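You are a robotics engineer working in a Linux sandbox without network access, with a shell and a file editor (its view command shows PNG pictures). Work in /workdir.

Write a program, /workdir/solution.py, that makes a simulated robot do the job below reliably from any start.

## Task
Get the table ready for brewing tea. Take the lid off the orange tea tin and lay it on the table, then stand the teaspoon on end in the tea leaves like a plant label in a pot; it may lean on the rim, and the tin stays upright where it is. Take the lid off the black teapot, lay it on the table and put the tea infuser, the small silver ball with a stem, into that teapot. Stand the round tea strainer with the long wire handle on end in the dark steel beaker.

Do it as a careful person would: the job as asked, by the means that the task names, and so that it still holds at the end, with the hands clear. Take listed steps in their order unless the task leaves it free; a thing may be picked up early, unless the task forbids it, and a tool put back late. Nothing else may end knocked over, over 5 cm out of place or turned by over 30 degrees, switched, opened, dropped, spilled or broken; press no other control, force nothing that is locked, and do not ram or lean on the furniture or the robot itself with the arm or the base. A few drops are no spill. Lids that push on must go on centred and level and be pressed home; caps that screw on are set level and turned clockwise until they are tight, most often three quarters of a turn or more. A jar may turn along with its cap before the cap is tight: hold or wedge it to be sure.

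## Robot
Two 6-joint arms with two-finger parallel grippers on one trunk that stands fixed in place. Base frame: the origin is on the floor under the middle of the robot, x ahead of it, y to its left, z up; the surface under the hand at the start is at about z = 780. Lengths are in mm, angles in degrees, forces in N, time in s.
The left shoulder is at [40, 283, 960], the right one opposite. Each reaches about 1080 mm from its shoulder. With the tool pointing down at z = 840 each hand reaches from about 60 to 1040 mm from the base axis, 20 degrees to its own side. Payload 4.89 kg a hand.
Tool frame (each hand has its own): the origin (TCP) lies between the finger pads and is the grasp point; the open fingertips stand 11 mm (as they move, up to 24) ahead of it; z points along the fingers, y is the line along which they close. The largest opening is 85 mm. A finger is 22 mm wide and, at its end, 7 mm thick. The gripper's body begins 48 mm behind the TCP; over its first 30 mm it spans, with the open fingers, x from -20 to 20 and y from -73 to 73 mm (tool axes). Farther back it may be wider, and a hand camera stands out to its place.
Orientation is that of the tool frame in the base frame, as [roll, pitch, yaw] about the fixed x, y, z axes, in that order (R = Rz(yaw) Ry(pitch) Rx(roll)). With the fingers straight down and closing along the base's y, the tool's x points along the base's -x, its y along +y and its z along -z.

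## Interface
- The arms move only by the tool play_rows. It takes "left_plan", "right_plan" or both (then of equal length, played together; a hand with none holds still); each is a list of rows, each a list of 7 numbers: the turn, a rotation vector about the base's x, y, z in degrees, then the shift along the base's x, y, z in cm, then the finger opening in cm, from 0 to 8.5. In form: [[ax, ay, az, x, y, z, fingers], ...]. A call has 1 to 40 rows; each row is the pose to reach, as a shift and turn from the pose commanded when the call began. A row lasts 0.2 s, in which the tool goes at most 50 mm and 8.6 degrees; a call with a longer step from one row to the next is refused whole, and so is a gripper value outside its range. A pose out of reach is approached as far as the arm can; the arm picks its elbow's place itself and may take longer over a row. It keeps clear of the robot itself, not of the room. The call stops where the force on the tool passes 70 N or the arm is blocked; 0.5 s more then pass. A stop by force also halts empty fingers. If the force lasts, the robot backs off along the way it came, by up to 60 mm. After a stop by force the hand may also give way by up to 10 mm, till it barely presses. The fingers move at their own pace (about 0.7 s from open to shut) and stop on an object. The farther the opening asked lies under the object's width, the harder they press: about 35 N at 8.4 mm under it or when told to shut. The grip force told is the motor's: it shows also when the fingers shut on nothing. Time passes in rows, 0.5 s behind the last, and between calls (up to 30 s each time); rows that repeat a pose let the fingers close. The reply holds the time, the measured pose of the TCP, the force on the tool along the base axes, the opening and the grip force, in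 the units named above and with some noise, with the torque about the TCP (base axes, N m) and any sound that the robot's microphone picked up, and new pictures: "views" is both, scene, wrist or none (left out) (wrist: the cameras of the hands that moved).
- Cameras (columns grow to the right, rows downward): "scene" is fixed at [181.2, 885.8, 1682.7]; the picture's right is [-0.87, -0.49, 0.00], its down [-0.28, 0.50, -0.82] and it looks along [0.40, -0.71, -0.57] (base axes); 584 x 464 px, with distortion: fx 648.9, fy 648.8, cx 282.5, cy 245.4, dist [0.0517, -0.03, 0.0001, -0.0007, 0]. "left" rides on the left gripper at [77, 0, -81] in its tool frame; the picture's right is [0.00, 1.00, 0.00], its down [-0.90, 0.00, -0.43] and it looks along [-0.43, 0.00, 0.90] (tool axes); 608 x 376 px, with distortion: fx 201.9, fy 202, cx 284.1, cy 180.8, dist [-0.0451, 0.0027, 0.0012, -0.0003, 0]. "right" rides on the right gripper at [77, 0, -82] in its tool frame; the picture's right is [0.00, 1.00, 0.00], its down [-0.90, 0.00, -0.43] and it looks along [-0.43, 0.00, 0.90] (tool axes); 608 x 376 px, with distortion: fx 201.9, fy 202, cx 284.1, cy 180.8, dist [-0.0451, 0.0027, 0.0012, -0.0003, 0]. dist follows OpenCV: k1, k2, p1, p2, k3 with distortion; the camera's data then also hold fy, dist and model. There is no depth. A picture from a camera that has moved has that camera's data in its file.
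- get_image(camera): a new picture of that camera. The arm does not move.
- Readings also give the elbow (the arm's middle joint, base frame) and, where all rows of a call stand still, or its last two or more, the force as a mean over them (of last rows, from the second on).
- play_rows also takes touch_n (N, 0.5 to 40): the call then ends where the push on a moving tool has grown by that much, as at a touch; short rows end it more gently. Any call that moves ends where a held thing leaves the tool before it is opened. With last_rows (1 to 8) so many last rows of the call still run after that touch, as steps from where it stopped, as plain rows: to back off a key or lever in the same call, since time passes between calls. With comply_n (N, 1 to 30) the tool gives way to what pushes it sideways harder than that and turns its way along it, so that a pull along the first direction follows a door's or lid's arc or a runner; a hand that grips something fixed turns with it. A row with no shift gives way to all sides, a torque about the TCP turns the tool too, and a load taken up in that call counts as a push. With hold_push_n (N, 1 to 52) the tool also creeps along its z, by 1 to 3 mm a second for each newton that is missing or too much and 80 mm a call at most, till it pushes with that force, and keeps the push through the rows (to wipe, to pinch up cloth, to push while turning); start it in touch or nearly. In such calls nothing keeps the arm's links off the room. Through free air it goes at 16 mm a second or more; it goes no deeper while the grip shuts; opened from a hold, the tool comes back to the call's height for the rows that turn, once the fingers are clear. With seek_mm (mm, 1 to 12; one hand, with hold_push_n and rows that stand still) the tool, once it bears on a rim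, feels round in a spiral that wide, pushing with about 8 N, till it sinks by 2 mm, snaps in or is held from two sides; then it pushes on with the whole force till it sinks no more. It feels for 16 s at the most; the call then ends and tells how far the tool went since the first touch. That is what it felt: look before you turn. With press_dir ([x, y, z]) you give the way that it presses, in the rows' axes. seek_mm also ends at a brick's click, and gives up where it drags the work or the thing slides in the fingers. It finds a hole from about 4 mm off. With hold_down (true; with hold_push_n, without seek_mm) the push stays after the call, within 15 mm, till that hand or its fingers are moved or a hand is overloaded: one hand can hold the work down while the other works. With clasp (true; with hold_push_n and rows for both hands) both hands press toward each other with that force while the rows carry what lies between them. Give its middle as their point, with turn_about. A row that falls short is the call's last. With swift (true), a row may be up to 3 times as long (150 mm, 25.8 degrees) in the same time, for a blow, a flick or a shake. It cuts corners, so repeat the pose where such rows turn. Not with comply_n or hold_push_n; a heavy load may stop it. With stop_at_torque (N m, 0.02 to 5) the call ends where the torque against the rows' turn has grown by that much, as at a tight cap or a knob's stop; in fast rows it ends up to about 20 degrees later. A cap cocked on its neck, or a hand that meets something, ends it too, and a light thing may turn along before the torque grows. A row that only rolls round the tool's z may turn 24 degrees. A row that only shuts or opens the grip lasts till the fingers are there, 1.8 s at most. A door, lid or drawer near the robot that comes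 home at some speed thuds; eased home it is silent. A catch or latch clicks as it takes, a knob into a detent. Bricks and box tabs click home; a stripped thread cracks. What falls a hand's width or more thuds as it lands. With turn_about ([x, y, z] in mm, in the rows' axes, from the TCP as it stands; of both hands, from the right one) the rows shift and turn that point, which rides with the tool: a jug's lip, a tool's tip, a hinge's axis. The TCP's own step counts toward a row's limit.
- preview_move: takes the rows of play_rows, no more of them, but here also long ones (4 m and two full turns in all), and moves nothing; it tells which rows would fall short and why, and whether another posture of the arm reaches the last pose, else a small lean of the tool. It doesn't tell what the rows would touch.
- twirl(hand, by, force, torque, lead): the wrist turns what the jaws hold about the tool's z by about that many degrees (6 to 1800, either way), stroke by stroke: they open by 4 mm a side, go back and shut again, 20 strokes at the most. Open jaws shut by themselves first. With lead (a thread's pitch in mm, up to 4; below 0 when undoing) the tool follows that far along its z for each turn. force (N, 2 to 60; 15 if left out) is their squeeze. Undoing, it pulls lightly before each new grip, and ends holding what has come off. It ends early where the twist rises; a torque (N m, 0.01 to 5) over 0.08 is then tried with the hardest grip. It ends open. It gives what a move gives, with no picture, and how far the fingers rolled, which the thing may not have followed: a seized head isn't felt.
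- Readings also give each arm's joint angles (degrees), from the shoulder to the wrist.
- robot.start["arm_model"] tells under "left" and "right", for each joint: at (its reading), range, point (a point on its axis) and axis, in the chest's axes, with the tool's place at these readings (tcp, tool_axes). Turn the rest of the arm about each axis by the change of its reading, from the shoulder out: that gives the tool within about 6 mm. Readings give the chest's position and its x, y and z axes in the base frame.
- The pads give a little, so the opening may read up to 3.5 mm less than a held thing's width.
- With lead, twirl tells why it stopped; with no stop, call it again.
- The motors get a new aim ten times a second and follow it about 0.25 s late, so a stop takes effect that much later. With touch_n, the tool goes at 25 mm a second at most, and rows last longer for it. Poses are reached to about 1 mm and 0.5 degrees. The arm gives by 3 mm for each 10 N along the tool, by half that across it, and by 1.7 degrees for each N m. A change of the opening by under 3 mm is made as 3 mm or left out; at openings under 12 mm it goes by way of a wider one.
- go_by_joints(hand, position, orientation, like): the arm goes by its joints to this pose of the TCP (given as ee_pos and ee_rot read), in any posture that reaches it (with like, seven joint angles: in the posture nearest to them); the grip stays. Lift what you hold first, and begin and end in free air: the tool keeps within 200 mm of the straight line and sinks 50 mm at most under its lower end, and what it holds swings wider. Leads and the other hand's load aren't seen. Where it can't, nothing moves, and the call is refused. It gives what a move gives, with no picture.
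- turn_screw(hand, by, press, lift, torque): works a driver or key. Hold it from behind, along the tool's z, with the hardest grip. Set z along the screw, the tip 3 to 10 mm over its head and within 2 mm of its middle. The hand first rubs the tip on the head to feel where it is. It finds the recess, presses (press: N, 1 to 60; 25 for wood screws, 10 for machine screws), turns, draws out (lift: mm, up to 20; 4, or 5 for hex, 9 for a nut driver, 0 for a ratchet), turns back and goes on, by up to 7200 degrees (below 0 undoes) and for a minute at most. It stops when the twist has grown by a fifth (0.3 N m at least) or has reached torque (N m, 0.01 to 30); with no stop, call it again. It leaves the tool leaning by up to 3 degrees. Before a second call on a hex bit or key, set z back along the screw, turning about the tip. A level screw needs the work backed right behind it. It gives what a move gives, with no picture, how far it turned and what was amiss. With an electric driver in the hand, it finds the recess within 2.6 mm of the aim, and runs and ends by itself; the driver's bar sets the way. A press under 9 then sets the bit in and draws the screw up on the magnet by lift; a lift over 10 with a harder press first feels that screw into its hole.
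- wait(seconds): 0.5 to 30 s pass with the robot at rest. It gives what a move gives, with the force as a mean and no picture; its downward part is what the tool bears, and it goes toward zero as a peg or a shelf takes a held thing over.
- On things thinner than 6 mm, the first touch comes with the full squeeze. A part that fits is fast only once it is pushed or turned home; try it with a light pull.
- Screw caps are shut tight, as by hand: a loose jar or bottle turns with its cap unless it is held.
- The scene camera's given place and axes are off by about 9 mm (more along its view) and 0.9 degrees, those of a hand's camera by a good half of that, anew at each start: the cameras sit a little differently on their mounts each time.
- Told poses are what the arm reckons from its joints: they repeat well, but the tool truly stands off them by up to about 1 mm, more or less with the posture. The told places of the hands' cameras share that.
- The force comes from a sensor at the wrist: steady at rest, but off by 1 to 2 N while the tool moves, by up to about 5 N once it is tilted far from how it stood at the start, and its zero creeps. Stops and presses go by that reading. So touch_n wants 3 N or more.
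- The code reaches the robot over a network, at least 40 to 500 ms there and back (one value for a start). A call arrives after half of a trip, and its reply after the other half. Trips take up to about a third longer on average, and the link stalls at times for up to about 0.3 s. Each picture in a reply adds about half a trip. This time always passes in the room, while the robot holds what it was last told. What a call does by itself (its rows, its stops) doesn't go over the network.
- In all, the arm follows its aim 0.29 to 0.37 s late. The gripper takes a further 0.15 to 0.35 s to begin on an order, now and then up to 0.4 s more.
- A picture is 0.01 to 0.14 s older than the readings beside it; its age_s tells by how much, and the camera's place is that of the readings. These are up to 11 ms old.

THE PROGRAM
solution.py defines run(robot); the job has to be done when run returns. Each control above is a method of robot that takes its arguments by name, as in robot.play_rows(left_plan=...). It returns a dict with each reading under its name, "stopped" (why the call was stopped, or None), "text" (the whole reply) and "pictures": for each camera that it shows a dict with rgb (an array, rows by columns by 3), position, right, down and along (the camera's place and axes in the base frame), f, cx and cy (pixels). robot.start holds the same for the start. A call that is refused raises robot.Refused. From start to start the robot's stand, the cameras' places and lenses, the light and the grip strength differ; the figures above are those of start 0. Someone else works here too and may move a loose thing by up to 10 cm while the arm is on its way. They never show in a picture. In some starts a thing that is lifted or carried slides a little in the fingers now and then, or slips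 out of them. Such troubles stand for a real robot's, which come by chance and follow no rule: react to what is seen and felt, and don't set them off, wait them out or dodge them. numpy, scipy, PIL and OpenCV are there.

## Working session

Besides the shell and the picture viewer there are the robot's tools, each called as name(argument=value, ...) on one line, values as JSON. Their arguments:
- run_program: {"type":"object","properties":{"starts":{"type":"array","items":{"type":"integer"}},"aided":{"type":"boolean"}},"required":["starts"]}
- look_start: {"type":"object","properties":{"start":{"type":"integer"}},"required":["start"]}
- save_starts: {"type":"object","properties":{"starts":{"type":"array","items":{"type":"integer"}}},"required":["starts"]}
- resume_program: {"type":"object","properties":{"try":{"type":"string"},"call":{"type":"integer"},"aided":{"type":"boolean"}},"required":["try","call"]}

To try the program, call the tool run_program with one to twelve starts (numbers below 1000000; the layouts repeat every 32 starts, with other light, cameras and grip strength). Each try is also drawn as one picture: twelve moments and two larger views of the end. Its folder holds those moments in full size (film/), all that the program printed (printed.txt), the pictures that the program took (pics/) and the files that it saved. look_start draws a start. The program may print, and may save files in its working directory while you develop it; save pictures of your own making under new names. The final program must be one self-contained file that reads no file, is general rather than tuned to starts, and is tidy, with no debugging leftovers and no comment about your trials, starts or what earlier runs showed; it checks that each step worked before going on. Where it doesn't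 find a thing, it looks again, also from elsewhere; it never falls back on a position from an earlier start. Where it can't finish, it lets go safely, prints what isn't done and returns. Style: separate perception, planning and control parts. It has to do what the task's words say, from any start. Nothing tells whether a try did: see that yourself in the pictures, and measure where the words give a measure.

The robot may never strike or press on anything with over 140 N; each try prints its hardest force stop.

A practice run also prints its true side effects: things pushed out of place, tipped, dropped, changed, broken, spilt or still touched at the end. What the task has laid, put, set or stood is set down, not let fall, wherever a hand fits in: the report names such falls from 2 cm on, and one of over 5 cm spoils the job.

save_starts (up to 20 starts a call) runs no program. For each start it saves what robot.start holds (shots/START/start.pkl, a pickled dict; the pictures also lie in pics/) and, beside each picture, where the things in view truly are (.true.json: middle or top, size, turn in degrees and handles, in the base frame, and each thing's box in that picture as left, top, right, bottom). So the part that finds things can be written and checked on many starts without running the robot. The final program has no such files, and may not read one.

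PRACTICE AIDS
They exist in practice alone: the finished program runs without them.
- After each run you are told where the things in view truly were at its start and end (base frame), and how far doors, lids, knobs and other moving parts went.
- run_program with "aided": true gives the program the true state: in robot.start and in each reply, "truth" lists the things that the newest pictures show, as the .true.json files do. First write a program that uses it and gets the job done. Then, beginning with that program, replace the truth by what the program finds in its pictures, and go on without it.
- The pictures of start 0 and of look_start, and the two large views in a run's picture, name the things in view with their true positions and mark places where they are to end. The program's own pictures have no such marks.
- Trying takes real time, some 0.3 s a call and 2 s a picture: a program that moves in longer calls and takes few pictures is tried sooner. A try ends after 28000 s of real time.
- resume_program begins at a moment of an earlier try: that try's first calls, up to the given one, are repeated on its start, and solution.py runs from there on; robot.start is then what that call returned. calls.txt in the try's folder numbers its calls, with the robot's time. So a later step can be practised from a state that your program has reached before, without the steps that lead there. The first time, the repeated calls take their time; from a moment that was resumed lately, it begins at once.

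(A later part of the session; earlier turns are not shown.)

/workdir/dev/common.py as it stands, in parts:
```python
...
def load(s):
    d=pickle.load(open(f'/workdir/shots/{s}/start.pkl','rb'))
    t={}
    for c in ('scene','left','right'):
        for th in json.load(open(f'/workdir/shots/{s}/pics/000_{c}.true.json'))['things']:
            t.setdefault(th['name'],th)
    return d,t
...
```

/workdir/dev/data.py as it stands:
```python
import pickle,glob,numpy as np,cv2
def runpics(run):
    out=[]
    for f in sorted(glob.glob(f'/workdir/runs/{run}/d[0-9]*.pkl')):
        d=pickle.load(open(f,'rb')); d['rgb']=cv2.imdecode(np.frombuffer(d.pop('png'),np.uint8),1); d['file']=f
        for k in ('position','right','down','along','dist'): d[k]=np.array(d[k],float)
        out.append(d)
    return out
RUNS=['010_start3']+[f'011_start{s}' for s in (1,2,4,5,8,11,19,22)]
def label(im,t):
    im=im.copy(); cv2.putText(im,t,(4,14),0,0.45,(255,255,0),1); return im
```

```bash
cd /workdir/runs && tail -5 014_start20/log.txt | cut -c1-220; tail -5 014_start20/calls.txt | cut -c1-300; cat 014_start20/printed.txt | tail; ls; ls 012_start16 | head -5; grep -n -i -A12 "def take\|def grip" ../dev/old/src_v1/*.py | head -120
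```

```text
   note spoon[0] [662.7 226.4 780. ] yaw 83.6 err [ 1.5 -0.3  0. ] yaw 83.0
 179.6 l stand/take/grip/fingers n3 at [652.5 127.1 809.3] e [-0.1 -0.8  1.8] w 0.0 F [ 0.1 -1.7  7. ] 
PRINT Trouble: the fingers did not shut on the spoon as they should.
 182.1 l clear/let_go/fingers n3 at [652.6 127.1 809.5] e [0.1 0.  0.2] w 28.0 F [ 0.6 -0.9  2.9] 
 184.3 l clear/let_go/move n8 at [649.6  95.5 858.2] e [ 0.5  0.6 -1.6] w 28.0 F [ 0.9 -0.5  2.3] 
91 177.7 s play_rows
92 177.8 s get_image
93 179.6 s play_rows
94 182.1 s play_rows
95 184.3 s play_rows
Trouble: the tin lid slipped out of the fingers.
Trouble: the fingers did not shut on the spoon as they should.
Trouble: the fingers did not shut on the spoon as they should.
002_start1
004_start1
005_start1
006_start0
007_start0
008_start0
009_start3
010_start3
011_start1
011_start11
011_start19
011_start2
011_start22
011_start4
011_start5
011_start8
012_start10
012_start12
012_start13
012_start14
012_start15
012_start16
012_start17
012_start6
012_start7
012_start9
013_start18
013_start20
013_start21
013_start23
014_start18
014_start20
014_start21
014_start23
calls.txt
d000.pkl
d001.pkl
d002.pkl
d003.pkl
../dev/old/src_v1/20_camera.py:11:def gripper_hulls(opening):
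../dev/old/src_v1/20_camera.py-12-    """Convex pieces that cover the gripper, as corners in the tool frame."""
../dev/old/src_v1/20_camera.py-13-    half, tip = opening / 2, fingertip(opening)
../dev/old/src_v1/20_camera.py-14-    finger = [(half, tip), (half + 9, tip), (half + 17, tip - 20), (half + 17, tip - 38),
../dev/old/src_v1/20_camera.py-15-              (half, tip - 38)]
../dev/old/src_v1/20_camera.py-16-    links = [(half + 7, tip - 36), (half + 30, tip - 42), (half + 33, tip - 50), (66, -72),
../dev/old/src_v1/20_camera.py-17-             (12, -72), (half + 4, tip - 48)]
../dev/old/src_v1/20_camera.py-18-    palm = [(0, -50), (30, -50), (30, -70), (0, -70)]
../dev/old/src_v1/20_camera.py-19-    return [np.array([(x, side * y, z) for x in (-depth, depth) for y, z in outline])
../dev/old/src_v1/20_camera.py-20-            for side in (-1, 1) for outline, depth in ((finger, 11), (links, 14), (palm, 20))]
../dev/old/src_v1/20_camera.py-21-
../dev/old/src_v1/20_camera.py-22-
../dev/old/src_v1/20_camera.py-23-class View:
--
../dev/old/src_v1/40_planning.py:80:def gripper_balls(opening):
../dev/old/src_v1/40_planning.py-81-    """Balls that cover the gripper and its camera in the tool frame; the last four are the fingers."""
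../dev/old/src_v1/40_planning.py-82-    half, tip = opening / 2, fingertip(opening)
../dev/old/src_v1/40_planning.py-83-    balls = [(0, 0, -120, 42), (0, 0, -90, 38), (0, -18, -66, 22), (0, 18, -66, 22),
../dev/old/src_v1/40_planning.py-84-             (83, 0, -95, 21), (55, 0, -108, 12)]
../dev/old/src_v1/40_planning.py-85-    for side in (-1, 1):
../dev/old/src_v1/40_planning.py-86-        balls += [(0, side * (half + 17), tip - 54, 19), (0, side * (45 + half / 4), -62, 19),
../dev/old/src_v1/40_planning.py-87-                  (0, side * 52, -84, 18)]
../dev/old/src_v1/40_planning.py-88-    balls += [(0, side * (half + 5), tip - back, 11) for side in (-1, 1) for back in (11, 28)]
../dev/old/src_v1/40_planning.py-89-    return np.array(balls, float)
../dev/old/src_v1/40_planning.py-90-
../dev/old/src_v1/40_planning.py-91-
../dev/old/src_v1/40_planning.py-92-def moved_balls(pose, balls):
--
../dev/old/src_v1/40_planning.py:272:    def grip(self, thing, grips, opening, without=(), then=None):
../dev/old/src_v1/40_planning.py-273-        """The best hand and grip out of grips, a list of (cost, tool pose in the thing's frame).
../dev/old/src_v1/40_planning.py-274-
../dev/old/src_v1/40_planning.py-275-        then(name, grip) is the room that the hand has where it takes the thing.
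../dev/old/src_v1/40_planning.py-276-        """
../dev/old/src_v1/40_planning.py-277-        place, options = self.places[thing], []
../dev/old/src_v1/40_planning.py-278-        for name in HANDS:
../dev/old/src_v1/40_planning.py-279-            far = np.linalg.norm(place.p - self.arms[name].base) / 40
../dev/old/src_v1/40_planning.py-280-            for cost, grip in grips:
../dev/old/src_v1/40_planning.py-281-                pose = place @ grip
../dev/old/src_v1/40_planning.py-282-                room = self.room(name, [pose, pose.shifted(50 * UP)], opening,
../dev/old/src_v1/40_planning.py-283-                                 without=(thing, *without))
../dev/old/src_v1/40_planning.py-284-                if room >= LEAST and then is not None:
```

View /workdir/runs/014_start21/film.png

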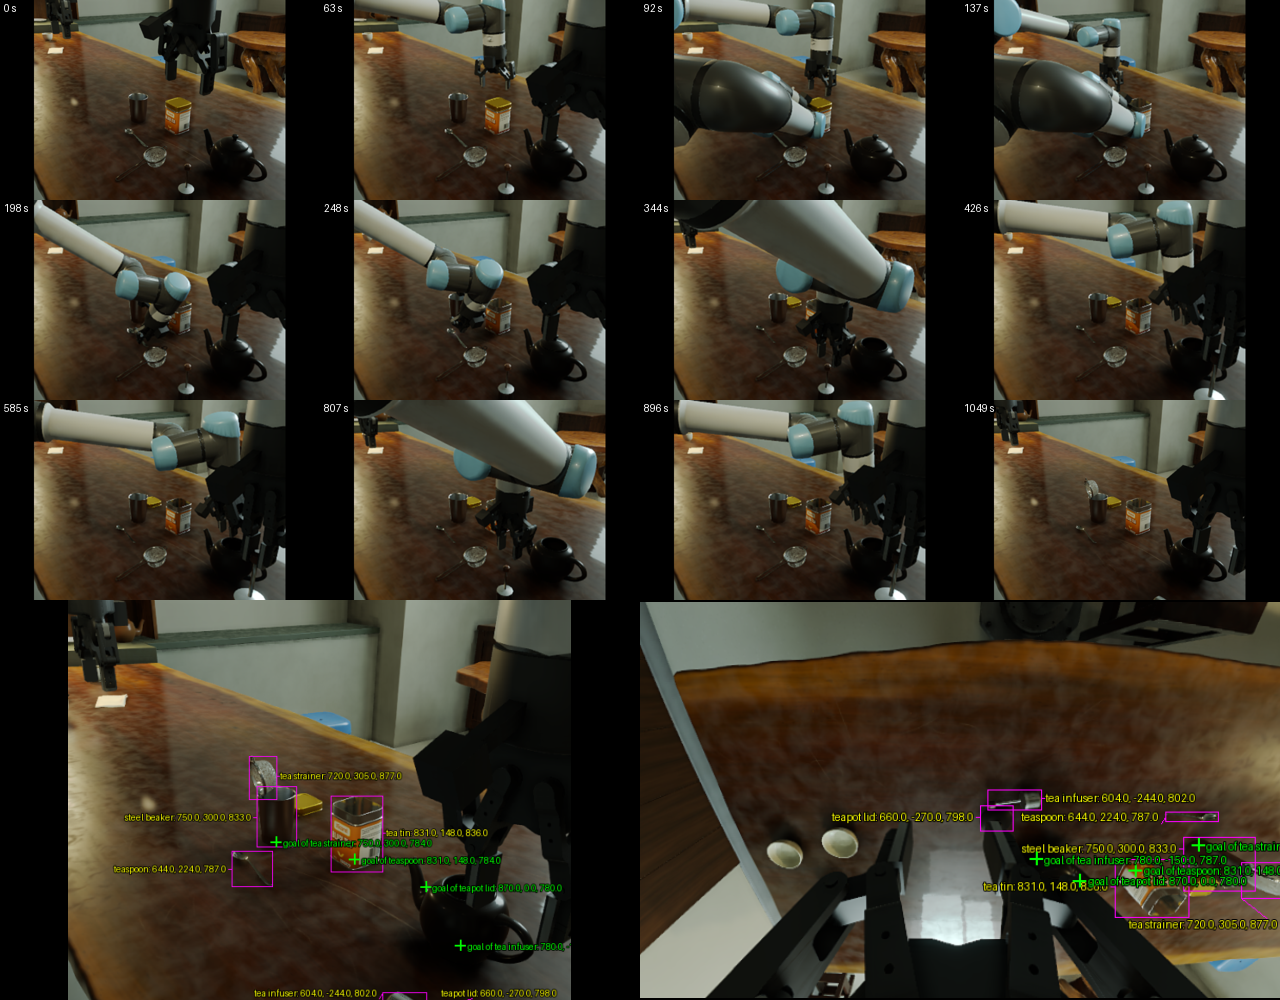

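```bash
cd /workdir/runs && ls 012_start16 | grep -v "^d0"; grep -n -i "spoon" 012_start16/log.txt 012_start16/printed.txt | head -30 | cut -c1-250; ls ../dev ../dev/old ../dev/old/*
```

```text
calls.txt
film
film.png
log.txt
pics
printed.txt
solution.py
012_start16/log.txt:1:['beaker', 'infuser', 'spoon', 'strainer', 'teapot', 'teapot lid', 'tin', 'tin lid']
012_start16/log.txt:11:  down spoon left [ 0.57 -0.   -0.82] True [0.  0.2 0.1]
012_start16/log.txt:12:  grip spoon 8.4 [-0.6 -0.4  0.6]
012_start16/log.txt:13:   lifted spoon: spoon in hand [25.  0. 43.] yaw 89.0 tilt 2 w 8.4 tcp [660. 135. 858.]
012_start16/log.txt:15:DROP spoon 7 25 [ 673.  133. 1068.] [ 0.02  0.52 -0.85]
012_start16/log.txt:16:    {'name': 'teaspoon', 'centre': [683.0, 79.0, 787.0], 'size': [140.0, 29.0, 14.0], 'yaw': 95.0, 'tilt': 18, 'foot_top_z': [776.0, 799.0], 'handles': [[684.0, 59.0, 787.0]]}
012_start16/log.txt:17:    {'name': 'teaspoon', 'centre': [683.0, 79.0, 787.0], 'size': [140.0, 29.0, 14.0], 'yaw': 95.0, 'tilt': 18, 'foot_top_z': [776.0, 799.0], 'handles': [[684.0, 59.0, 787.0]]}
../dev:
build.sh
cal.pkl
common.py
data.py
e1.py
e2.py
e3.py
e4.py
e5.py
explib.py
fallen.py
kin.py
lib.py
m0.png
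m1.png
m2.png
m3.png
mkcal.py
mont.py
o0.txt
o1.txt
old
show.py
src
stub_20.py
stub_60.py
stub_drop.py
t_cal.py
t_cover.py
t_fall.py
t_find.py
t_global.py
t_hand.py
t_hand2.py
t_local.py
t_maps.py
t_plan.py
t_pot.py
t_pot2.py
t_tune.py
t_tune2.py
v1.py
v2.py
wrap.py
z.png
zoom.py

../dev/old:
src_v1

../dev/old/src_v1:
10_geometry.py
20_camera.py
25_match.py
30_things.py
40_planning.py
50_control.py
```

```bash
cd /workdir/runs && grep -n "class Hand" 012_start16/solution.py; awk '/class Hand/,0' 012_start16/solution.py | head -330; grep -h "spoon" 011_start*/log.txt 012_start*/log.txt | grep -v "^\[\|name" | head -60 | cut -c1-200
```

```text
490:class Hand:
class Hand:
    """Plays rows on one arm and keeps its readings."""

    def __init__(self, robot, name):
        self.robot, self.name = robot, name
        self._read(robot.start)
        self.aim = self.pose                 # the pose last commanded
        self.asked = min(self.opening, 85.0)  # the opening last commanded
        self.load = None                     # balls over the held thing, in the tool frame

    def _read(self, reply):
        name = self.name
        self.pose = Pose(np.array(reply[f"{name}_ee_pos"], float),
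                         Rotation.from_euler("xyz", reply[f"{name}_ee_rot"], degrees=True).as_matrix())
        self.joints = np.delete(np.array(reply[f"{name}_joint angles"], float), 2)
        self.opening = float(reply[f"{name}_width"])
        self.force = np.array(reply[f"{name}_ft_force"], float)
        self.torque = np.array(reply[f"{name}_torque"], float)

    def _call(self, poses, **options):
        rows = [[*map(float, turn_vector(pose.R @ self.aim.R.T)),
                 *map(float, (pose.p - self.aim.p) / 10), self.asked / 10] for pose in poses]
        reply = self.robot.play_rows(**{f"{self.name}_plan": rows}, views="none", **options)
        self._read(reply)
        self.aim = self.pose if reply["stopped"] else poses[-1]
        return reply["stopped"]

    def play(self, poses, **options):
        """Goes through poses a row apart; returns why it stopped, or None."""
        for first in range(0, len(poses), 22):
            stopped = self._call(poses[first:first + 22], **options)
            if stopped:
                return stopped
        if np.linalg.norm(self.pose.p - self.aim.p) > 12:
            self.aim = self.pose
            return "it fell short"
        return None

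    def follow(self, poses):
        """Goes through free air."""
        stopped = self.play(straight(self.aim, poses[0]) + poses[1:])
        if stopped:
            raise Trouble(f"the {self.name} hand stopped on its way: {stopped}")

    def move(self, goal, step=20.0):
        self.follow(straight(self.aim, goal, step))

    def feel(self, goal, step=4.0, force=4.0, about=None):
        """Goes slowly to a goal; returns whether something stopped it before."""
        return bool(self.play(straight(self.aim, goal, step, 2.0, about), touch_n=force))

    def fingers(self, opening):
        """Opens or shuts the fingers; returns the opening that they come to."""
        self.asked = float(opening)
        self._call([self.aim] * 3)
        return self.opening

    def picture(self):
        reply = self.robot.get_image(camera=self.name)
        return reply["pictures"][self.name]

class Job:
    def __init__(s, robot):
        s.robot=robot
        s.hands={n:Hand(robot,n) for n in HANDS}
        s.sight=Sight(robot,s.hands); s.places=s.sight.places
        s.plan=Planner(robot.start,s.places,s.hands)
    def go(s,name,goal):
        s.hands[name].follow(s.plan.path(name,goal))
    def use(s,name):
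        o=other_hand(name)
        if np.linalg.norm(s.hands[o].pose.p-resting(o).p)>20: s.go(o,resting(o))
        return s.hands[name]
    def survey(s):
        for name in ('right','left'):
            side=1 if name=='left' else -1
            s.use(name)
            for k,(x,y,z,hd,sl) in enumerate(((540,200,1080,0,90),(760,180,1030,0,85),(680,200,1040,-90*side,90),(640,200,1030,0,60))):
                s.go(name,Pose(vec(x,side*y,z),aimed(hd,sl))); s.sight.snap(name,f'survey{k}')
        for k in TRUE:
            if k in s.sight.truth: s.places[k]=s.sight.pose(k)
        print(sorted(s.places))
    def inspect(s,k,h=0,name=None):
        name,pose=s.plan.view(s.places[k].p+h*UP,190,*([[name]] if name else []))
        s.use(name); s.go(name,pose); s.sight.locate(name,k,'inspect '+k)
    def hold(s,hand,k):
        held=hand.pose.inverse()@s.places.pop(k)
        hand.load=moved_balls(held,SHAPES[k].balls); hand.thing=k; return held
    def lay(s,hand,k,held,radius,opening):
        pose=s.plan.laying(hand.name,k,held,radius,lambda *a:True)
        s.go(hand.name,pose.shifted(35*UP)); s.sight.snap(hand.name,'over spot '+k)
        t=hand.feel(pose.shifted(-8*UP)); print('  set',k,t,(hand.pose.p-pose.p).round(1))
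        hand.fingers(opening); hand.load=None
        hand.move(hand.aim.shifted(60*UP)); s.sight.locate(hand.name,k,'laid '+k); print('  laid',s.sight.truth[k])
    def open_tin(s):
        s.inspect('tin lid',18); s.places['tin']=s.sight.pose('tin')
        hn,hg,pn,pg=s.plan.tin_grips(s.places['tin']); H,P=s.hands[hn],s.hands[pn]
        print('tin grips',hn,hg.R[:,2].round(2),pn,pg.R[:,2].round(2),pg.R[:,0].round(2))
        s.go(pn,pg.shifted(55*UP)); s.sight.locate(pn,'tin lid','hover lid')
        s.go(hn,hg.backed(75)); s.sight.locate(hn,'tin','before hold')
        print('  hold stop',H.feel(hg,5,5)); s.sight.locate(pn,'tin lid','held tin')
        print('  hold',H.fingers(0))
        P.move(pg.shifted(24*UP)); s.sight.locate(pn,'tin lid','near lid')
        print('  lid stop',P.feel(pg,3,4),(P.pose.p-pg.p).round(1)); s.sight.locate(pn,'tin lid','at lid')
        print('  lid',P.fingers(0))
        held=s.hold(P,'tin lid')
        P.move(P.aim.shifted(12*UP),2); P.move(P.aim.shifted(38*UP),10); s.sight.snap(pn,'lifted tin lid')
        s.lay(P,'tin lid',held,50,85)
        H.fingers(85); H.move(hg.backed(75),10)
    def take(s,k,grips,opening,without=(),then=None,touch=False,lift=50):
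        for attempt in range(4):
            name,grip=s.plan.grip(k,grips,opening,without,then); hand=s.use(name)
            pose=s.places[k]@grip
            hand.asked=opening
            s.go(name,pose.shifted(50*UP))
            if s.sight.locate(name,k,'hover '+k)>2: continue
            t=hand.feel(pose.shifted(-3*UP*touch),4,3 if touch else 4); print('  down',k,name,grip.R[:,2].round(2),t,(hand.pose.p-pose.p).round(1))
            if touch: hand.move(hand.aim.shifted(1.2*UP))
            if s.sight.locate(name,k,'at '+k)>2: hand.move(hand.aim.shifted(50*UP)); continue
            print('  grip',k,hand.fingers(0),hand.force)
            held=s.hold(hand,k)
            hand.move(hand.aim.shifted(lift*UP),10); s.sight.snap(name,'lifted '+k)
            return hand,held
    def plant_spoon(s):
        s.inspect('tin',113); s.inspect('spoon',5)
        grips=[]
        for tilt in (35,30,25,20):
            R=aimed(180,90+tilt); low=fingertip(12)*R[:,2]-11*R[:,0]
            grips.append(((35-tilt)/2,Pose(vec(-40,0,0)-low,R)))
        def options(name,held):
            foot=held.at((70,0,7)); axis=unit(foot-held.at((-70,0,3)))
            return s.plan.standing_in(name,'tin',foot,axis,lambda h:s.places['tin'].p+4*UP+8*level(h),25)
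        hand,held=s.take('spoon',grips,28,then=lambda n,g:max(o[0] for o in options(n,g.inverse())),touch=True)
        pose=s.plan.best(options(hand.name,held),'plant'); print('  plant',pose.R[:,2].round(2),pose.p.round())
        s.go(hand.name,pose.shifted(135*UP)); s.sight.locate(hand.name,'tin','over tin')
        hand.feel(pose.shifted(90*UP),5,4); s.sight.snap(hand.name,'in tin')
        print('  plant stop',hand.feel(pose.shifted(-3*UP),4,3),(hand.pose.p-pose.p).round(1)); s.sight.snap(hand.name,'planted')
        hand.fingers(28); hand.load=None; hand.move(hand.aim.backed(60),10); s.sight.snap(hand.name,'released spoon'); print('  spoon',s.sight.truth['spoon'])
        s.places['spoon']=Pose(s.places['tin'].p+75*UP,turn((0,1,0),90))
        s.inspect('tin',113)
    def knob_grips(s,height,opening):
        return [(abs(h)/30+(90-sl)/3,Pose(height*UP-(fingertip(opening)-5)*aimed(h,sl)[:,2],aimed(h,sl))) for h in range(-90,91,30) for sl in (90,75)]
    def open_teapot(s):
        s.inspect('teapot lid',25); s.places['teapot lid']=standing(*s.places['teapot lid'].p[:2],0,98)
        orig=s.sight.pose
        s.sight.pose=lambda k:(Pose(orig(k).p,np.eye(3)) if k in('teapot lid','infuser') else orig(k))
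        hand,held=s.take('teapot lid',s.knob_grips(28,17),45,without=('teapot',),lift=40)
        s.lay(hand,'teapot lid',held,39,45)
    def put_infuser(s):
        s.inspect('teapot',107); s.inspect('infuser',50)
        hand,held=s.take('infuser',s.knob_grips(97,15),45)
        pose=standing(*s.places['teapot'].p[:2],(hand.pose@held).yaw,7)@held.inverse()
        s.go(hand.name,pose.shifted(125*UP)); s.sight.locate(hand.name,'teapot','over teapot')
        print('  infuser stop',hand.feel(pose.shifted(-6*UP),4,3),(hand.pose.p-pose.p).round(1)); s.sight.snap(hand.name,'infuser in')
        hand.fingers(26); hand.load=None; hand.move(hand.aim.shifted(60*UP),10); s.sight.snap(hand.name,'released infuser'); print('  infuser',s.sight.truth['infuser'])
    def stand_strainer(s):
        s.inspect('beaker',105); s.inspect('strainer',30)
        grips=[]
        for tilt in (30,25,20,35):
            R=aimed(0,90+tilt); grips.append((abs(30-tilt)/2,Pose(vec(51,0,37)-2*R[:,2],R)))
        lean=12
        def options(name,held):
            foot=held.at((-92,0,2)); axis=unit(foot-held.at((51,0,37)))
            return s.plan.standing_in(name,'beaker',foot,axis,lambda h:s.places['beaker'].p+4*UP-10*level(h),85,lean)
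        hand,held=s.take('strainer',grips,85,then=lambda n,g:max(o[0] for o in options(n,g.inverse())))
        pose=s.plan.best(options(hand.name,held),'stand'); print('  stand',pose.R[:,2].round(2),pose.p.round())
        s.go(hand.name,pose.shifted(135*UP)); s.sight.locate(hand.name,'beaker','over beaker')
        print('  stand stop',hand.feel(pose.shifted(-5*UP),4,3),(hand.pose.p-pose.p).round(1)); s.sight.snap(hand.name,'strainer in')
        foot=held.at((-92,0,2)); up=hand.aim.shifted(0.7*UP)
        leant=up.turned(turn(level(heading_of(up.R[:,2])+90),-lean),up.at(foot))
        print('  lean stop',hand.feel(leant,4,3,foot)); s.sight.snap(hand.name,'strainer leant')
        hand.fingers(85); hand.load=None; hand.move(hand.aim.backed(60),10); s.sight.snap(hand.name,'released strainer'); print('  strainer',s.sight.truth['strainer'])
        hand.move(hand.aim.backed(60),20); s.robot.wait(seconds=10); s.sight.snap(hand.name,'stood strainer'); print('  strainer',s.sight.truth['strainer'])

def run(robot):
    j=Job(robot)
    j.survey()
    for step in (j.open_tin,j.plant_spoon,j.open_teapot,j.put_infuser,j.stand_strainer):
        try: step()
        except Trouble as e:
            print('TROUBLE',step.__name__,e)
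            for n,h in j.hands.items():
                print(n,h.pose.p,h.opening); j.sight.snap(n,'trouble'); 
            robot.wait(seconds=2); j.sight.take(robot.get_image(camera='scene'))
            for k,t in j.sight.truth.items(): print('   ',t)
            return

import builtins, random
LOG=open('log.txt','w')
def print(*a): builtins.print(*a,file=LOG,flush=True)
class Fell(Exception): pass
class DropJob(Job):
    def inspect(s,k,h=0,name=None): s.places[k]=s.sight.pose(k) if k not in('teapot lid','infuser') else Pose(s.sight.pose(k).p,np.eye(3))
    def go(s,name,goal):
        hand=s.hands[name]; path=s.plan.path(name,goal)
        if hand.load is None: return hand.follow(path)
        n=s.rng.randint(1,len(path)); k=hand.thing
        try:
            hand.follow(path[:n]); hand.fingers(min(85,hand.opening+14))
        except Trouble as e: print('NATURAL',e)
        hand.load=None
        print('DROP',k,n,len(path),hand.pose.p.round(),hand.pose.R[:,2].round(2))
        s.robot.wait(seconds=2); hand.asked=85
        p=hand.pose.p; at=vec(min(p[0],840),p[1],max(p[2]+40,1010))
        s.go(name,Pose(at,aimed(0,90))); s.sight.snap(name,'fallen '+k); t=s.sight.truth[k]; print('   ',t)
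        c=np.array(t['centre'])
        if c[2]>770:
            for hd in (0,50):
                try:
                    n2,pose=s.plan.view(c,180,[name],hd); s.go(name,pose); s.sight.snap(name,'near fallen '+k)
                except Trouble as e: print(e)
            print('   ',s.sight.truth[k])
            s.places[k]=standing(c[0],c[1],t['yaw'])
        raise Fell()
def run(robot):
    j=DropJob(robot); j.rng=random.Random(float(robot.start['left_ee_pos'][0]))
    for name in HANDS:
        p=dict(robot.start['pictures'][name]); p.update(tag='start',hand=name,truth=dict(j.sight.truth),seen=[],tool={n:(x.pose.p,x.pose.R,x.opening,x.joints) for n,x in j.hands.items()},holding=None)
        p['png']=cv2.imencode('.png',p.pop('rgb'))[1].tobytes(); pickle.dump(p,open(f'd{j.sight.n:03d}.pkl','wb')); j.sight.n+=1
    j.survey()
    for step in (j.open_tin,j.plant_spoon,j.open_teapot,j.put_infuser,j.stand_strainer):
        try: step()
        except Fell:
            if step==j.open_tin:
                j.go('left',resting('left')); H=j.hands['right']; H.fingers(85); H.move(H.aim.backed(75),10)
        except Trouble as e:
            print('TROUBLE',step.__name__,e)
            for h in j.hands.values(): h.load=None
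  down spoon left [ 0.57 -0.   -0.82] True [ 0.2 -0.3 -0.9]
  grip spoon 8.3 [ 1.8  0.8 -1.2]
   lifted spoon: spoon in hand [26.  0. 42.] yaw 90.0 tilt 0 w 8.3 tcp [610. 135. 857.]
DROP spoon 21 25 [ 768.  146. 1059.] [ 0.7  -0.23 -0.67]
  down spoon left [ 0.57 -0.   -0.82] True [ 0.1 -0.  -0.6]
  grip spoon 8.3 [-0.6 -0.1  1.8]
   lifted spoon: spoon in hand [26. -0. 41.] yaw 90.0 tilt 1 w 8.3 tcp [710. 135. 857.]
DROP spoon 18 25 [ 855.  135. 1039.] [ 0.57 -0.07 -0.82]
  down spoon left [ 0.57 -0.   -0.82] True [ 0.  -0.6 -0.5]
  grip spoon 8.5 [-0.6 -0.6  0. ]
   lifted spoon: spoon in hand [25.  0. 42.] yaw 90.0 tilt 1 w 8.5 tcp [610. 135. 857.]
DROP spoon 7 25 [ 623.  133. 1067.] [ 0.03  0.51 -0.86]
  down spoon left [ 0.57 -0.   -0.82] True [ 0.3 -0.  -0.8]
  grip spoon 8.3 [-1.3 -0.7 -0.7]
   lifted spoon: spoon in hand [26.  0. 42.] yaw 90.0 tilt 1 w 8.3 tcp [660. 135. 857.]
DROP spoon 14 25 [ 767.  127. 1025.] [ 0.34  0.11 -0.93]
  down spoon left [ 0.57 -0.   -0.82] True [-0.2 -0.3 -0.6]
  grip spoon 8.5 [ 2.  -0.4 -0.1]
   lifted spoon: spoon in hand [26.  0. 42.] yaw 90.0 tilt 1 w 8.5 tcp [610. 135. 857.]
DROP spoon 5 25 [ 616.  132. 1042.] [-0.    0.57 -0.82]
  down spoon left [ 0.57 -0.   -0.82] True [0.  0.2 0.1]
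  grip spoon 8.4 [-0.6 -0.4  0.6]
   lifted spoon: spoon in hand [25.  0. 43.] yaw 89.0 tilt 2 w 8.4 tcp [660. 135. 858.]
DROP spoon 7 25 [ 673.  133. 1068.] [ 0.02  0.52 -0.85]
  down spoon left [ 0.57 -0.   -0.82] True [-0.4  0.6 -0.4]
  grip spoon 8.4 [ 0.9 -0.2  0.5]
   lifted spoon: spoon in hand [25.  0. 42.] yaw 90.0 tilt 2 w 8.4 tcp [610. 135. 858.]
DROP spoon 20 25 [ 764.  141. 1050.] [ 0.66 -0.19 -0.73]
  down spoon left [ 0.57 -0.   -0.82] True [ 0.1  0.3 -0.5]
  grip spoon 8.3 [-0.2  0.4  0.4]
   lifted spoon: spoon in hand [25.  0. 42.] yaw 90.0 tilt 2 w 8.3 tcp [710. 135. 857.]
DROP spoon 8 25 [ 738.  131. 1057.] [ 0.06  0.46 -0.89]
  down spoon left [ 0.57 -0.   -0.82] True [ 0.5 -0.  -0.6]
  grip spoon 8.5 [ 1.2  2.9 -0.1]
   lifted spoon: spoon in hand [26.  0. 42.] yaw 90.0 tilt 0 w 8.5 tcp [610. 135. 856.]
DROP spoon 16 25 [ 738.  128. 1025.] [ 0.44 -0.01 -0.9 ]
  down spoon left [ 0.57 -0.   -0.82] True [-0.3 -0.  -0.8]
  grip spoon 8.5 [-0.4  0.2  1.3]
   lifted spoon: spoon in hand [25.  1. 42.] yaw 89.0 tilt 2 w 8.5 tcp [710. 135. 857.]
DROP spoon 18 25 [ 856.  135. 1039.] [ 0.57 -0.07 -0.82]grep: 011_start*/log.txt: No such file or directory
```

```bash
free -m; cat /sys/fs/cgroup/memory.max /sys/fs/cgroup/memory.events 2>/dev/null; dmesg 2>/dev/null | tail -5; cd /workdir/runs; grep -m1 "commanded pose now lies" 014_start21/log.txt; grep -n -A60 -m1 "take/go.*" 014_start21/log.txt >/dev/null; awk '/open_teapot\/take/{f=1} f' 014_start21/log.txt | head -130 | cut -c1-200
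```

```text
               total        used        free      shared  buff/cache   available
Mem:            3984         341        3570          13         293        3643
Swap:              0           0           0
  99.9 l open_tin/grip/feel n8 at [831.3 144.5 903.6] e [-0.2 -0.1  9.5] w 85.1 F [ 0.  -0.5  0.9] STOP stopped in row 7 (left hand): the force on the tool changed by as much as was asked; the commanded pose now lies on the row's line, as far along as the tool got
 302.0 l open_teapot/take/rest/go n15 at [ 469.8  399.7 1119.5] e [-0.2 -0.3 -0.5] w 28.0 F [ 0.2  0.1 -0.2] 
 306.5 r open_teapot/take/go n15 at [ 780.7 -149.5  975. ] e [-0.3  0.7 -0.4] w 45.1 F [-0.7 -0.8 -0.2] 
 306.5 PIC 41 right open_teapot/take
   nearby teapot lid fit 0.33 off 3.0
   note teapot lid[0] [ 783.2 -149.9  878. ] yaw 91.6 err [3.2 0.1 0. ] yaw -90.0
 310.5 r open_teapot/take/grip/feel n8 at [ 783.2 -150.6  950.4] e [ 0.  -0.7  1. ] w 45.1 F [ 0.1 -0.1  0. ] 
 310.5 PIC 42 right open_teapot/take/grip
   nearby teapot lid fit 0.34 off 3.6
   note teapot lid[0] [ 780.4 -150.   878. ] yaw 90.0 err [ 0.4 -0.   0. ] yaw -90.0
 313.3 r open_teapot/take/grip/feel n2 at [ 780.9 -149.9  950.2] e [ 0.5  0.1 -0.2] w 45.1 F [ 0.  -0.1  0. ] 
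 316.3 r open_teapot/take/grip/feel n8 at [ 781.  -150.1  925. ] e [ 0.6 -0.1 -0.4] w 45.1 F [ 0.   0.3 -0.1] 
 316.3 PIC 43 right open_teapot/take/grip
   nearby teapot lid fit 0.35 off 0.7
   note teapot lid[0] [ 779.9 -150.5  878. ] yaw 90.0 err [-0.1 -0.5  0. ] yaw -90.0
 319.9 r open_teapot/take/grip/fingers n3 at [ 781.  -150.1  925. ] e [0. 0. 0.] w 17.9 F [ 0.1  0.  -0.1] 
 322.4 r open_teapot/take/move n6 at [ 780.8 -150.   974.6] e [-0.2  0.1 -0.4] w 17.9 F [ 0.  -0.3 -0.7] 
   bare [ 919.7 -250.4] False
   bare [ 659.7 -270.4] True
 326.1 r open_teapot/lay/set_down/go n11 at [ 660.4 -270.   861.7] e [-0.4 -0.  -0.3] w 17.6 F [-0.1 -0.2 -0.7] 
 330.0 r open_teapot/lay/set_down/feel n12 at [ 660.7 -270.   826.9] e [-0.1  0.   7.9] w 17.6 F [-0.2 -0.3  0.7] STOP stopped in row 11 (right hand): the force on the tool changed by as much as was a
 332.5 r open_teapot/lay/set_down/let_go/fingers n3 at [ 660.6 -270.   826.9] e [-0.1  0.   0. ] w 45.6 F [-0.1 -0.4 -0.2] 
 335.4 r open_teapot/lay/set_down/let_go/move n8 at [ 660.6 -270.   886.9] e [-0.1  0.1  0. ] w 45.6 F [-0.3 -0.3 -0.3] 
   note teapot lid[1] [ 659.4 -270.1  780. ] yaw 90.0 err [-120.6 -120.1  -98. ] yaw -90.0
   TRUTH teapot lid [780.0, -150.0, 896.0] -> [660.0, -270.0, 798.0] yaw -90.0 -> -94.0 tilt 0 z [780.0, 816.0]
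 335.4 PIC 44 right open_teapot/lay
   nearby teapot lid fit 0.43 off 0.6
   note teapot lid[1] [ 659.7 -269.6  780. ] yaw 90.0 err [-0.3  0.4  0. ] yaw -94.0
 339.1 r stand/take/go n6 at [ 601.2 -150.5  946.5] e [ 0.2 -0.   0. ] w 45.6 F [-0.2 -0.3  0. ] 
 339.1 PIC 45 right stand/take
   nearby infuser fit 0.77 off 0.2
   note infuser[0] [ 601.  -150.2  780. ] yaw 0.0 err [ 1.  -0.2  0. ] yaw -90.0
 343.1 r stand/take/grip/feel n8 at [ 600.8 -150.2  920.5] e [-0.2  0.1  0. ] w 45.6 F [ 0.  -0.4 -0.1] 
 343.1 PIC 46 right stand/take/grip
   nearby infuser fit 0.76 off 0.2
   note infuser[0] [ 600.8 -150.2  780. ] yaw 0.0 err [ 0.8 -0.2  0. ] yaw -90.0
 346.0 r stand/take/grip/feel n2 at [ 600.8 -150.2  920.5] e [0.  0.1 0. ] w 45.6 F [ 0.4 -0.5 -0.1] 
 349.0 r stand/take/grip/feel n8 at [ 600.9 -150.4  896.5] e [ 0.1 -0.2  0. ] w 45.6 F [-0.1  0.  -0.6] 
 349.0 PIC 47 right stand/take/grip
   nearby infuser fit 0.75 off 0.2
   note infuser[0] [ 600.5 -150.2  780. ] yaw 0.0 err [ 0.5 -0.2  0. ] yaw -90.0
 352.7 r stand/take/grip/fingers n3 at [ 600.9 -150.4  896.5] e [0. 0. 0.] w 16.0 F [ 0.  -0.3 -0.5] 
 355.2 r stand/take/move n6 at [ 600.7 -150.5  946.5] e [-0.2 -0.1  0. ] w 16.0 F [-0.1 -0.1 -0.8] 
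 358.2 r stand/enter/go n8 at [ 723.6 -171.8 1033.3] e [-0.5 -0.3 -0.2] w 16.0 F [-0.7 -0.1  0.1] 
 358.2 PIC 48 right stand/enter
   INHAND infuser [ 0.7  0.2 -0.2] tilt 0
   nearby teapot fit 0.11 off 4.7
   find teapot False  reach 130 cpu 0.0
 363.1 r stand/enter/hunt/rest/go n12 at [ 470.6 -399.4 1119.7] e [ 0.6  0.6 -0.3] w 16.0 F [ 0.6  0.2 -0.2] 
 369.3 l stand/enter/hunt/go n22 at [ 747.2 -117.3  972. ] e [-0.  -1.2 -1. ] w 28.0 F [ 0.5  0.3 -0.2] 
 371.0 l stand/enter/hunt/go n2 at [ 739.6 -149.8  955.1] e [-0.   0.7 -0.1] w 28.0 F [0.6 0.4 0. ] 
 371.0 PIC 49 left stand/enter/hunt
   note teapot[0] [ 780.7 -151.2  780. ] yaw 90.0 err [ 0.7 -1.2  0. ] yaw -90.0
   find teapot True 0.84 reach 170 cpu 0.1
 374.1 l stand/enter/hunt/go n3 at [ 780.9 -150.9  990.5] e [0.3 0.3 0.5] w 28.0 F [0.5 0.1 0. ] 
 374.1 PIC 50 left stand/enter/hunt
   note teapot[0] [ 780.7 -151.5  780. ] yaw 90.0 err [ 0.7 -1.5  0. ] yaw -90.0
   find teapot True 0.95 reach 60 cpu 0.1
 381.1 l stand/enter/rest/go n22 at [ 495.8  392.9 1129.9] e [0.2 0.1 0.1] w 28.0 F [ 0.3 -0.1 -0.3] 
 383.1 l stand/enter/rest/go n2 at [ 469.8  399.7 1120.1] e [-0.2 -0.3  0.1] w 28.0 F [ 0.2  0.  -0.1] 
 387.2 r stand/enter/go n12 at [ 724.9 -171.6 1033.2] e [ 0.   0.8 -0.3] w 16.0 F [-0.5 -0.8 -1. ] 
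 387.2 PIC 51 right stand/enter
   INHAND infuser [ 0.8 -0.1 -0.3] tilt 0
   nearby teapot fit 0.12 off 7.9
   find teapot False  reach 130 cpu 0.0
 392.1 r stand/enter/hunt/rest/go n12 at [ 470.2 -401.  1119.9] e [ 0.2 -1.  -0.1] w 16.0 F [ 0.2 -0.3 -0.6] 
 397.9 l stand/enter/hunt/go n22 at [ 747.9 -117.8  972.9] e [-0.1 -0.6 -0.3] w 28.0 F [ 0.6  0.2 -0.2] 
 399.7 l stand/enter/hunt/go n2 at [ 740.2 -152.   954.6] e [-0.2 -0.5 -0.6] w 28.0 F [0.8 0.3 0. ] 
 399.7 PIC 52 left stand/enter/hunt
   note teapot[0] [ 780.7 -150.7  780. ] yaw 90.0 err [ 0.7 -0.7  0. ] yaw -90.0
   find teapot True 0.84 reach 170 cpu 0.1
 402.8 l stand/enter/hunt/go n3 at [ 780.9 -150.2  990.1] e [0.3 0.5 0.1] w 28.0 F [ 0.4 -0.3 -0.3] 
 402.8 PIC 53 left stand/enter/hunt
   note teapot[0] [ 780.7 -151.   780. ] yaw 90.0 err [ 0.7 -1.   0. ] yaw -90.0
   find teapot True 0.96 reach 60 cpu 0.1
 409.7 l stand/enter/rest/go n22 at [ 495.3  392.4 1130.2] e [-0.4 -0.4  0.4] w 28.0 F [ 0.3  0.  -0.2] 
 411.5 l stand/enter/rest/go n2 at [ 469.8  399.3 1120.2] e [-0.2 -0.7  0.2] w 28.0 F [ 0.2 -0.2  0.1] 
 415.4 r stand/enter/go n12 at [ 725.1 -172.1 1034.1] e [ 0.2 -0.1  0.6] w 16.0 F [-0.2 -0.9 -0.7] 
 415.4 PIC 54 right stand/enter
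   INHAND infuser [ 0.9 -0.6 -0.4] tilt 0
   nearby teapot fit 0.12 off 10.2
   find teapot False  reach 130 cpu 0.0
 420.2 r stand/enter/hunt/rest/go n12 at [ 469.8 -400.3 1119.9] e [-0.2 -0.3 -0.1] w 16.0 F [-0.1 -0.2 -0.7] 
 426.1 l stand/enter/hunt/go n22 at [ 747.6 -117.6  973.5] e [-0.3 -0.8  0.3] w 28.0 F [0.9 0.4 0.2] 
 428.4 l stand/enter/hunt/go n2 at [ 739.5 -151.3  955.8] e [-0.9 -0.3  0.6] w 28.0 F [0.7 0.  0. ] 
 428.4 PIC 55 left stand/enter/hunt
   note teapot[0] [ 781.4 -151.   780. ] yaw 90.0 err [ 1.4 -1.   0. ] yaw -90.0
   find teapot True 0.84 reach 170 cpu 0.1
 431.4 l stand/enter/hunt/go n3 at [ 781.9 -150.8  989.9] e [ 0.6  0.2 -0.1] w 28.0 F [ 0.6  0.2 -0.4] 
 431.4 PIC 56 left stand/enter/hunt
   note teapot[0] [ 780.7 -150.7  780. ] yaw 90.0 err [ 0.7 -0.7  0. ] yaw -90.0
   find teapot True 0.96 reach 60 cpu 0.1
 438.3 l stand/enter/rest/go n22 at [ 495.5  392.7 1130. ] e [-0.3 -0.1  0.1] w 28.0 F [ 0.3 -0.2  0. ] 
 440.0 l stand/enter/rest/go n2 at [ 470.2  399.5 1120.3] e [ 0.2 -0.5  0.3] w 28.0 F [ 0.1 -0.2 -0.1] 
 443.8 r stand/enter/go n12 at [ 724.8 -172.2 1033.5] e [-0.1 -0.5 -0. ] w 16.0 F [-0.2 -0.2 -0.3] 
 443.8 PIC 57 right stand/enter
   INHAND infuser [0.3 0.2 0. ] tilt 0
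   nearby teapot fit 0.11 off 8.5
   find teapot False  reach 130 cpu 0.0
 448.7 r stand/enter/hunt/rest/go n12 at [ 470.7 -399.8 1119.5] e [ 0.7  0.2 -0.5] w 16.0 F [ 0.5 -0.4 -0.9] 
 454.9 l stand/enter/hunt/go n22 at [ 747.6 -116.6  972.6] e [-0.3 -0.1 -0.5] w 28.0 F [0.6 0.1 0.2] 
 456.6 l stand/enter/hunt/go n2 at [ 740.1 -151.3  954.8] e [-0.3 -0.6 -0.4] w 28.0 F [ 0.9  0.3 -0.1] 
 456.6 PIC 58 left stand/enter/hunt
   note teapot[0] [ 780.2 -151.2  780. ] yaw 90.0 err [ 0.2 -1.2  0. ] yaw -90.0
   find teapot True 0.83 reach 170 cpu 0.1
 459.6 l stand/enter/hunt/go n3 at [ 780.3 -150.5  990.3] e [0.2 0.7 0.3] w 28.0 F [ 0.4  0.  -0.1] 
 459.6 PIC 59 left stand/enter/hunt
   note teapot[0] [ 780.4 -151.2  780. ] yaw 90.0 err [ 0.4 -1.2  0. ] yaw -90.0
   find teapot True 0.96 reach 60 cpu 0.1
 466.4 l stand/enter/rest/go n22 at [ 495.1  392.2 1129.6] e [-0.6 -0.6 -0.2] w 28.0 F [ 0.2 -0.1 -0.2] 
 468.2 l stand/enter/rest/go n2 at [ 470.2  399.2 1120.2] e [ 0.2 -0.8  0.2] w 28.0 F [ 0.  -0.3 -0.5] 
 472.0 r stand/enter/go n12 at [ 724.5 -171.8 1033.3] e [-0.1  0.4 -0.2] w 16.0 F [-0.6 -0.4 -0.5] 
 472.0 PIC 60 right stand/enter
   INHAND infuser [ 1.2 -0.  -0.2] tilt 0
   nearby teapot fit 0.11 off 7.9
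   find teapot False  reach 130 cpu 0.0
PRINT Trouble: the infuser did not find its way into the teapot.
 475.7 r clear/set_down/go n6 at [ 601.4 -150.7  931.3] e [ 0.5 -0.3 -0.2] w 15.7 F [-0.1  0.  -0.5] 
 479.2 r clear/set_down/feel n12 at [ 602.1 -150.5  896.7] e [ 1.2 -0.1  8.2] w 15.7 F [-0.1 -0.4  0.9] STOP stopped in row 11 (right hand): the force on the tool changed by as much as was asked; the 
 481.5 r clear/set_down/let_go/fingers n3 at [ 601.1 -150.8  896.6] e [-1.  -0.3 -0.1] w 45.6 F [ 0.2 -0.4 -0.2] 
 484.3 r clear/set_down/let_go/move n7 at [ 601.1 -150.7  956.6] e [-0.8 -0.4 -0.1] w 45.6 F [-0.3 -0.3 -0.2] 
   note infuser[0] [ 601.9 -150.8  780.2] yaw 0.3 err [-121.2   21.4 -136.8] yaw -70.0
 487.0 r stand/hunt/go n7 at [ 786.  -151.6  959.2] e [-0.8 -0.4 -0.4] w 45.6 F [-0.3 -0.5  0. ] 
   TRUTH infuser [723.0, -172.0, 972.0] -> [598.0, -152.0, 835.0] yaw -70.0 -> -97.0 tilt 0 z [780.0, 890.0]
 487.0 PIC 61 right stand/hunt
   note teapot[0] [ 780.9 -150.   780. ] yaw 90.0 err [0.9 0.  0. ] yaw -90.0
   find teapot True 0.87 reach 170 cpu 0.1
 490.9 r stand/hunt/go n7 at [ 801.7 -132.2  987.1] e [-0.1  0.2  0.7] w 45.6 F [-0.5 -0.4 -0.1] 
 490.9 PIC 62 right stand/hunt
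   note teapot[0] [ 780.7 -150.   780. ] yaw 90.0 err [0.7 0.  0. ] yaw -90.0
   find teapot True 0.94 reach 60 cpu 0.1
```

```bash
cd /workdir/dev && cat show.py; cat > pics.py <<'E'
import sys,pickle,cv2,numpy as np
run=sys.argv[1]; cols=int(sys.argv[2]); ims=[]
for a in sys.argv[3:]:
    r=run
    if ':' in a: r,a=a.split(':')
    p=pickle.load(open(f'/workdir/runs/{r}/d{int(a):03d}.pkl','rb'))
    im=cv2.imdecode(np.frombuffer(p['png'],np.uint8),1)[...,::-1].copy()
    im=(255*(im/255.)**0.7).astype(np.uint8)
    cv2.putText(im,f"{r[-8:]} {a} {p['tag']}",(5,15),0,0.5,(0,255,255),1); ims.append(im)
while len(ims)%cols: ims.append(np.zeros_like(ims[0]))
cv2.imwrite('z.png',np.vstack([np.hstack(ims[i:i+cols]) for i in range(0,len(ims),cols)]))
E
python pics.py 014_start21 2 48 49 ; grep -n "stand/enter$" -A4 ../runs/014_start2[13]/log.txt | grep -v "go n" | tail -40 | cut -c1-200
```

```text
from data import *; from common import *; import sys
r=sys.argv[1]; P=runpics(r)
tags=sys.argv[3:]
sel=[p for p in P if any(p['tag'].startswith(t) for t in tags)]
sheet([label(gam(p['rgb'],0.6),p['tag']+' '+p['hand']) for p in sel],int(sys.argv[2]))
../runs/014_start23/log.txt-494-   find teapot False  reach 130 cpu 0.0
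--
../runs/014_start23/log.txt:508: 606.0 PIC 89 right stand/enter
../runs/014_start23/log.txt-509-   INHAND infuser [-1.4  0.7  0.1] tilt 0
../runs/014_start23/log.txt-510-   nearby teapot fit 0.10 off 10.7
../runs/014_start23/log.txt-511-   find teapot False  reach 130 cpu 0.0
--
../runs/014_start23/log.txt:525: 630.3 PIC 92 right stand/enter
../runs/014_start23/log.txt-526-   INHAND infuser [-1.   0.2 -0.2] tilt 0
../runs/014_start23/log.txt-527-   nearby teapot fit 0.10 off 10.6
../runs/014_start23/log.txt-528-   find teapot False  reach 130 cpu 0.0
--
../runs/014_start23/log.txt:571: 692.9 PIC 100 right stand/enter
../runs/014_start23/log.txt-572-   INHAND infuser [-47.8  -1.1  10.2] tilt 2
../runs/014_start23/log.txt-573-   nearby teapot fit 0.28 off 4.7
../runs/014_start23/log.txt-574-   find teapot False  reach 130 cpu 0.0
--
../runs/014_start23/log.txt:588: 718.3 PIC 103 right stand/enter
../runs/014_start23/log.txt-589-   INHAND infuser [-48.9  -1.4  11.8] tilt 7
../runs/014_start23/log.txt-590-   nearby teapot fit 0.45 off 3.6
../runs/014_start23/log.txt-591-   note teapot[0] [ 776.7 -150.9  780. ] yaw 90.0 err [-3.3 -0.9  0. ] yaw -90.0
../runs/014_start23/log.txt-592- 720.8 r stand/enter/move n4 at [ 764.7 -155.5 1026.6] e [0.1 0.  0.5] w 15.6 F [-0.4 -0.5 -1.2] 
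--
../runs/014_start23/log.txt:594: 723.9 PIC 104 right stand/enter
../runs/014_start23/log.txt-595-   INHAND infuser [-49.5  -0.7  11.6] tilt 6
../runs/014_start23/log.txt-596-   nearby teapot fit 0.53 off 2.5
../runs/014_start23/log.txt-597- 729.7 r stand/feel n21 at [ 764.7 -155.8  903.9] e [ 0.1 -0.3 -0.2] w 15.6 F [-0.4 -0.8 -0.9] 
../runs/014_start23/log.txt-598- 731.8 r stand/let_go/fingers n3 at [ 764.7 -155.9  903.8] e [ 0.1 -0.4 -0.3] w 26.2 F [ 0.  -0.7 -0.5] 
--
../runs/014_start23/log.txt:686: 869.2 PIC 125 left stand/enter
../runs/014_start23/log.txt-687-   INHAND strainer [ 6.3  0.3 -4.4] tilt 74
../runs/014_start23/log.txt-688-   nearby beaker fit 0.63 off 1.2
../runs/014_start23/log.txt-689-   note beaker[0] [748.  299.2 780. ] yaw 0.0 err [-2.  -0.8 -1. ] yaw -90.0
../runs/014_start23/log.txt-690- 872.0 l stand/enter/move n4 at [ 746.3  300.1 1063.3] e [ 0.  -0.  -0.7] w 63.5 F [2.7 0.9 0.7] 
--
../runs/014_start23/log.txt:692: 875.0 PIC 126 left stand/enter
../runs/014_start23/log.txt-693-   INHAND strainer [ 5.5  0.1 -4.9] tilt 74
../runs/014_start23/log.txt-694-   nearby beaker fit 0.72 off 3.1
../runs/014_start23/log.txt-695- 881.1 l stand/feel n22 at [738.  301.7 937.8] e [0.4 0.  0.1] w 63.5 F [2.8 0.8 0.2] 
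../runs/014_start23/log.txt-696- 882.6 l stand/feel n3 at [737.2 301.7 933.2] e [ 0.4 -0.1  3.2] w 63.5 F [2.7 0.7 1.2] STOP stopped in row 3 (left hand): the force on the tool changed by as much as w
```

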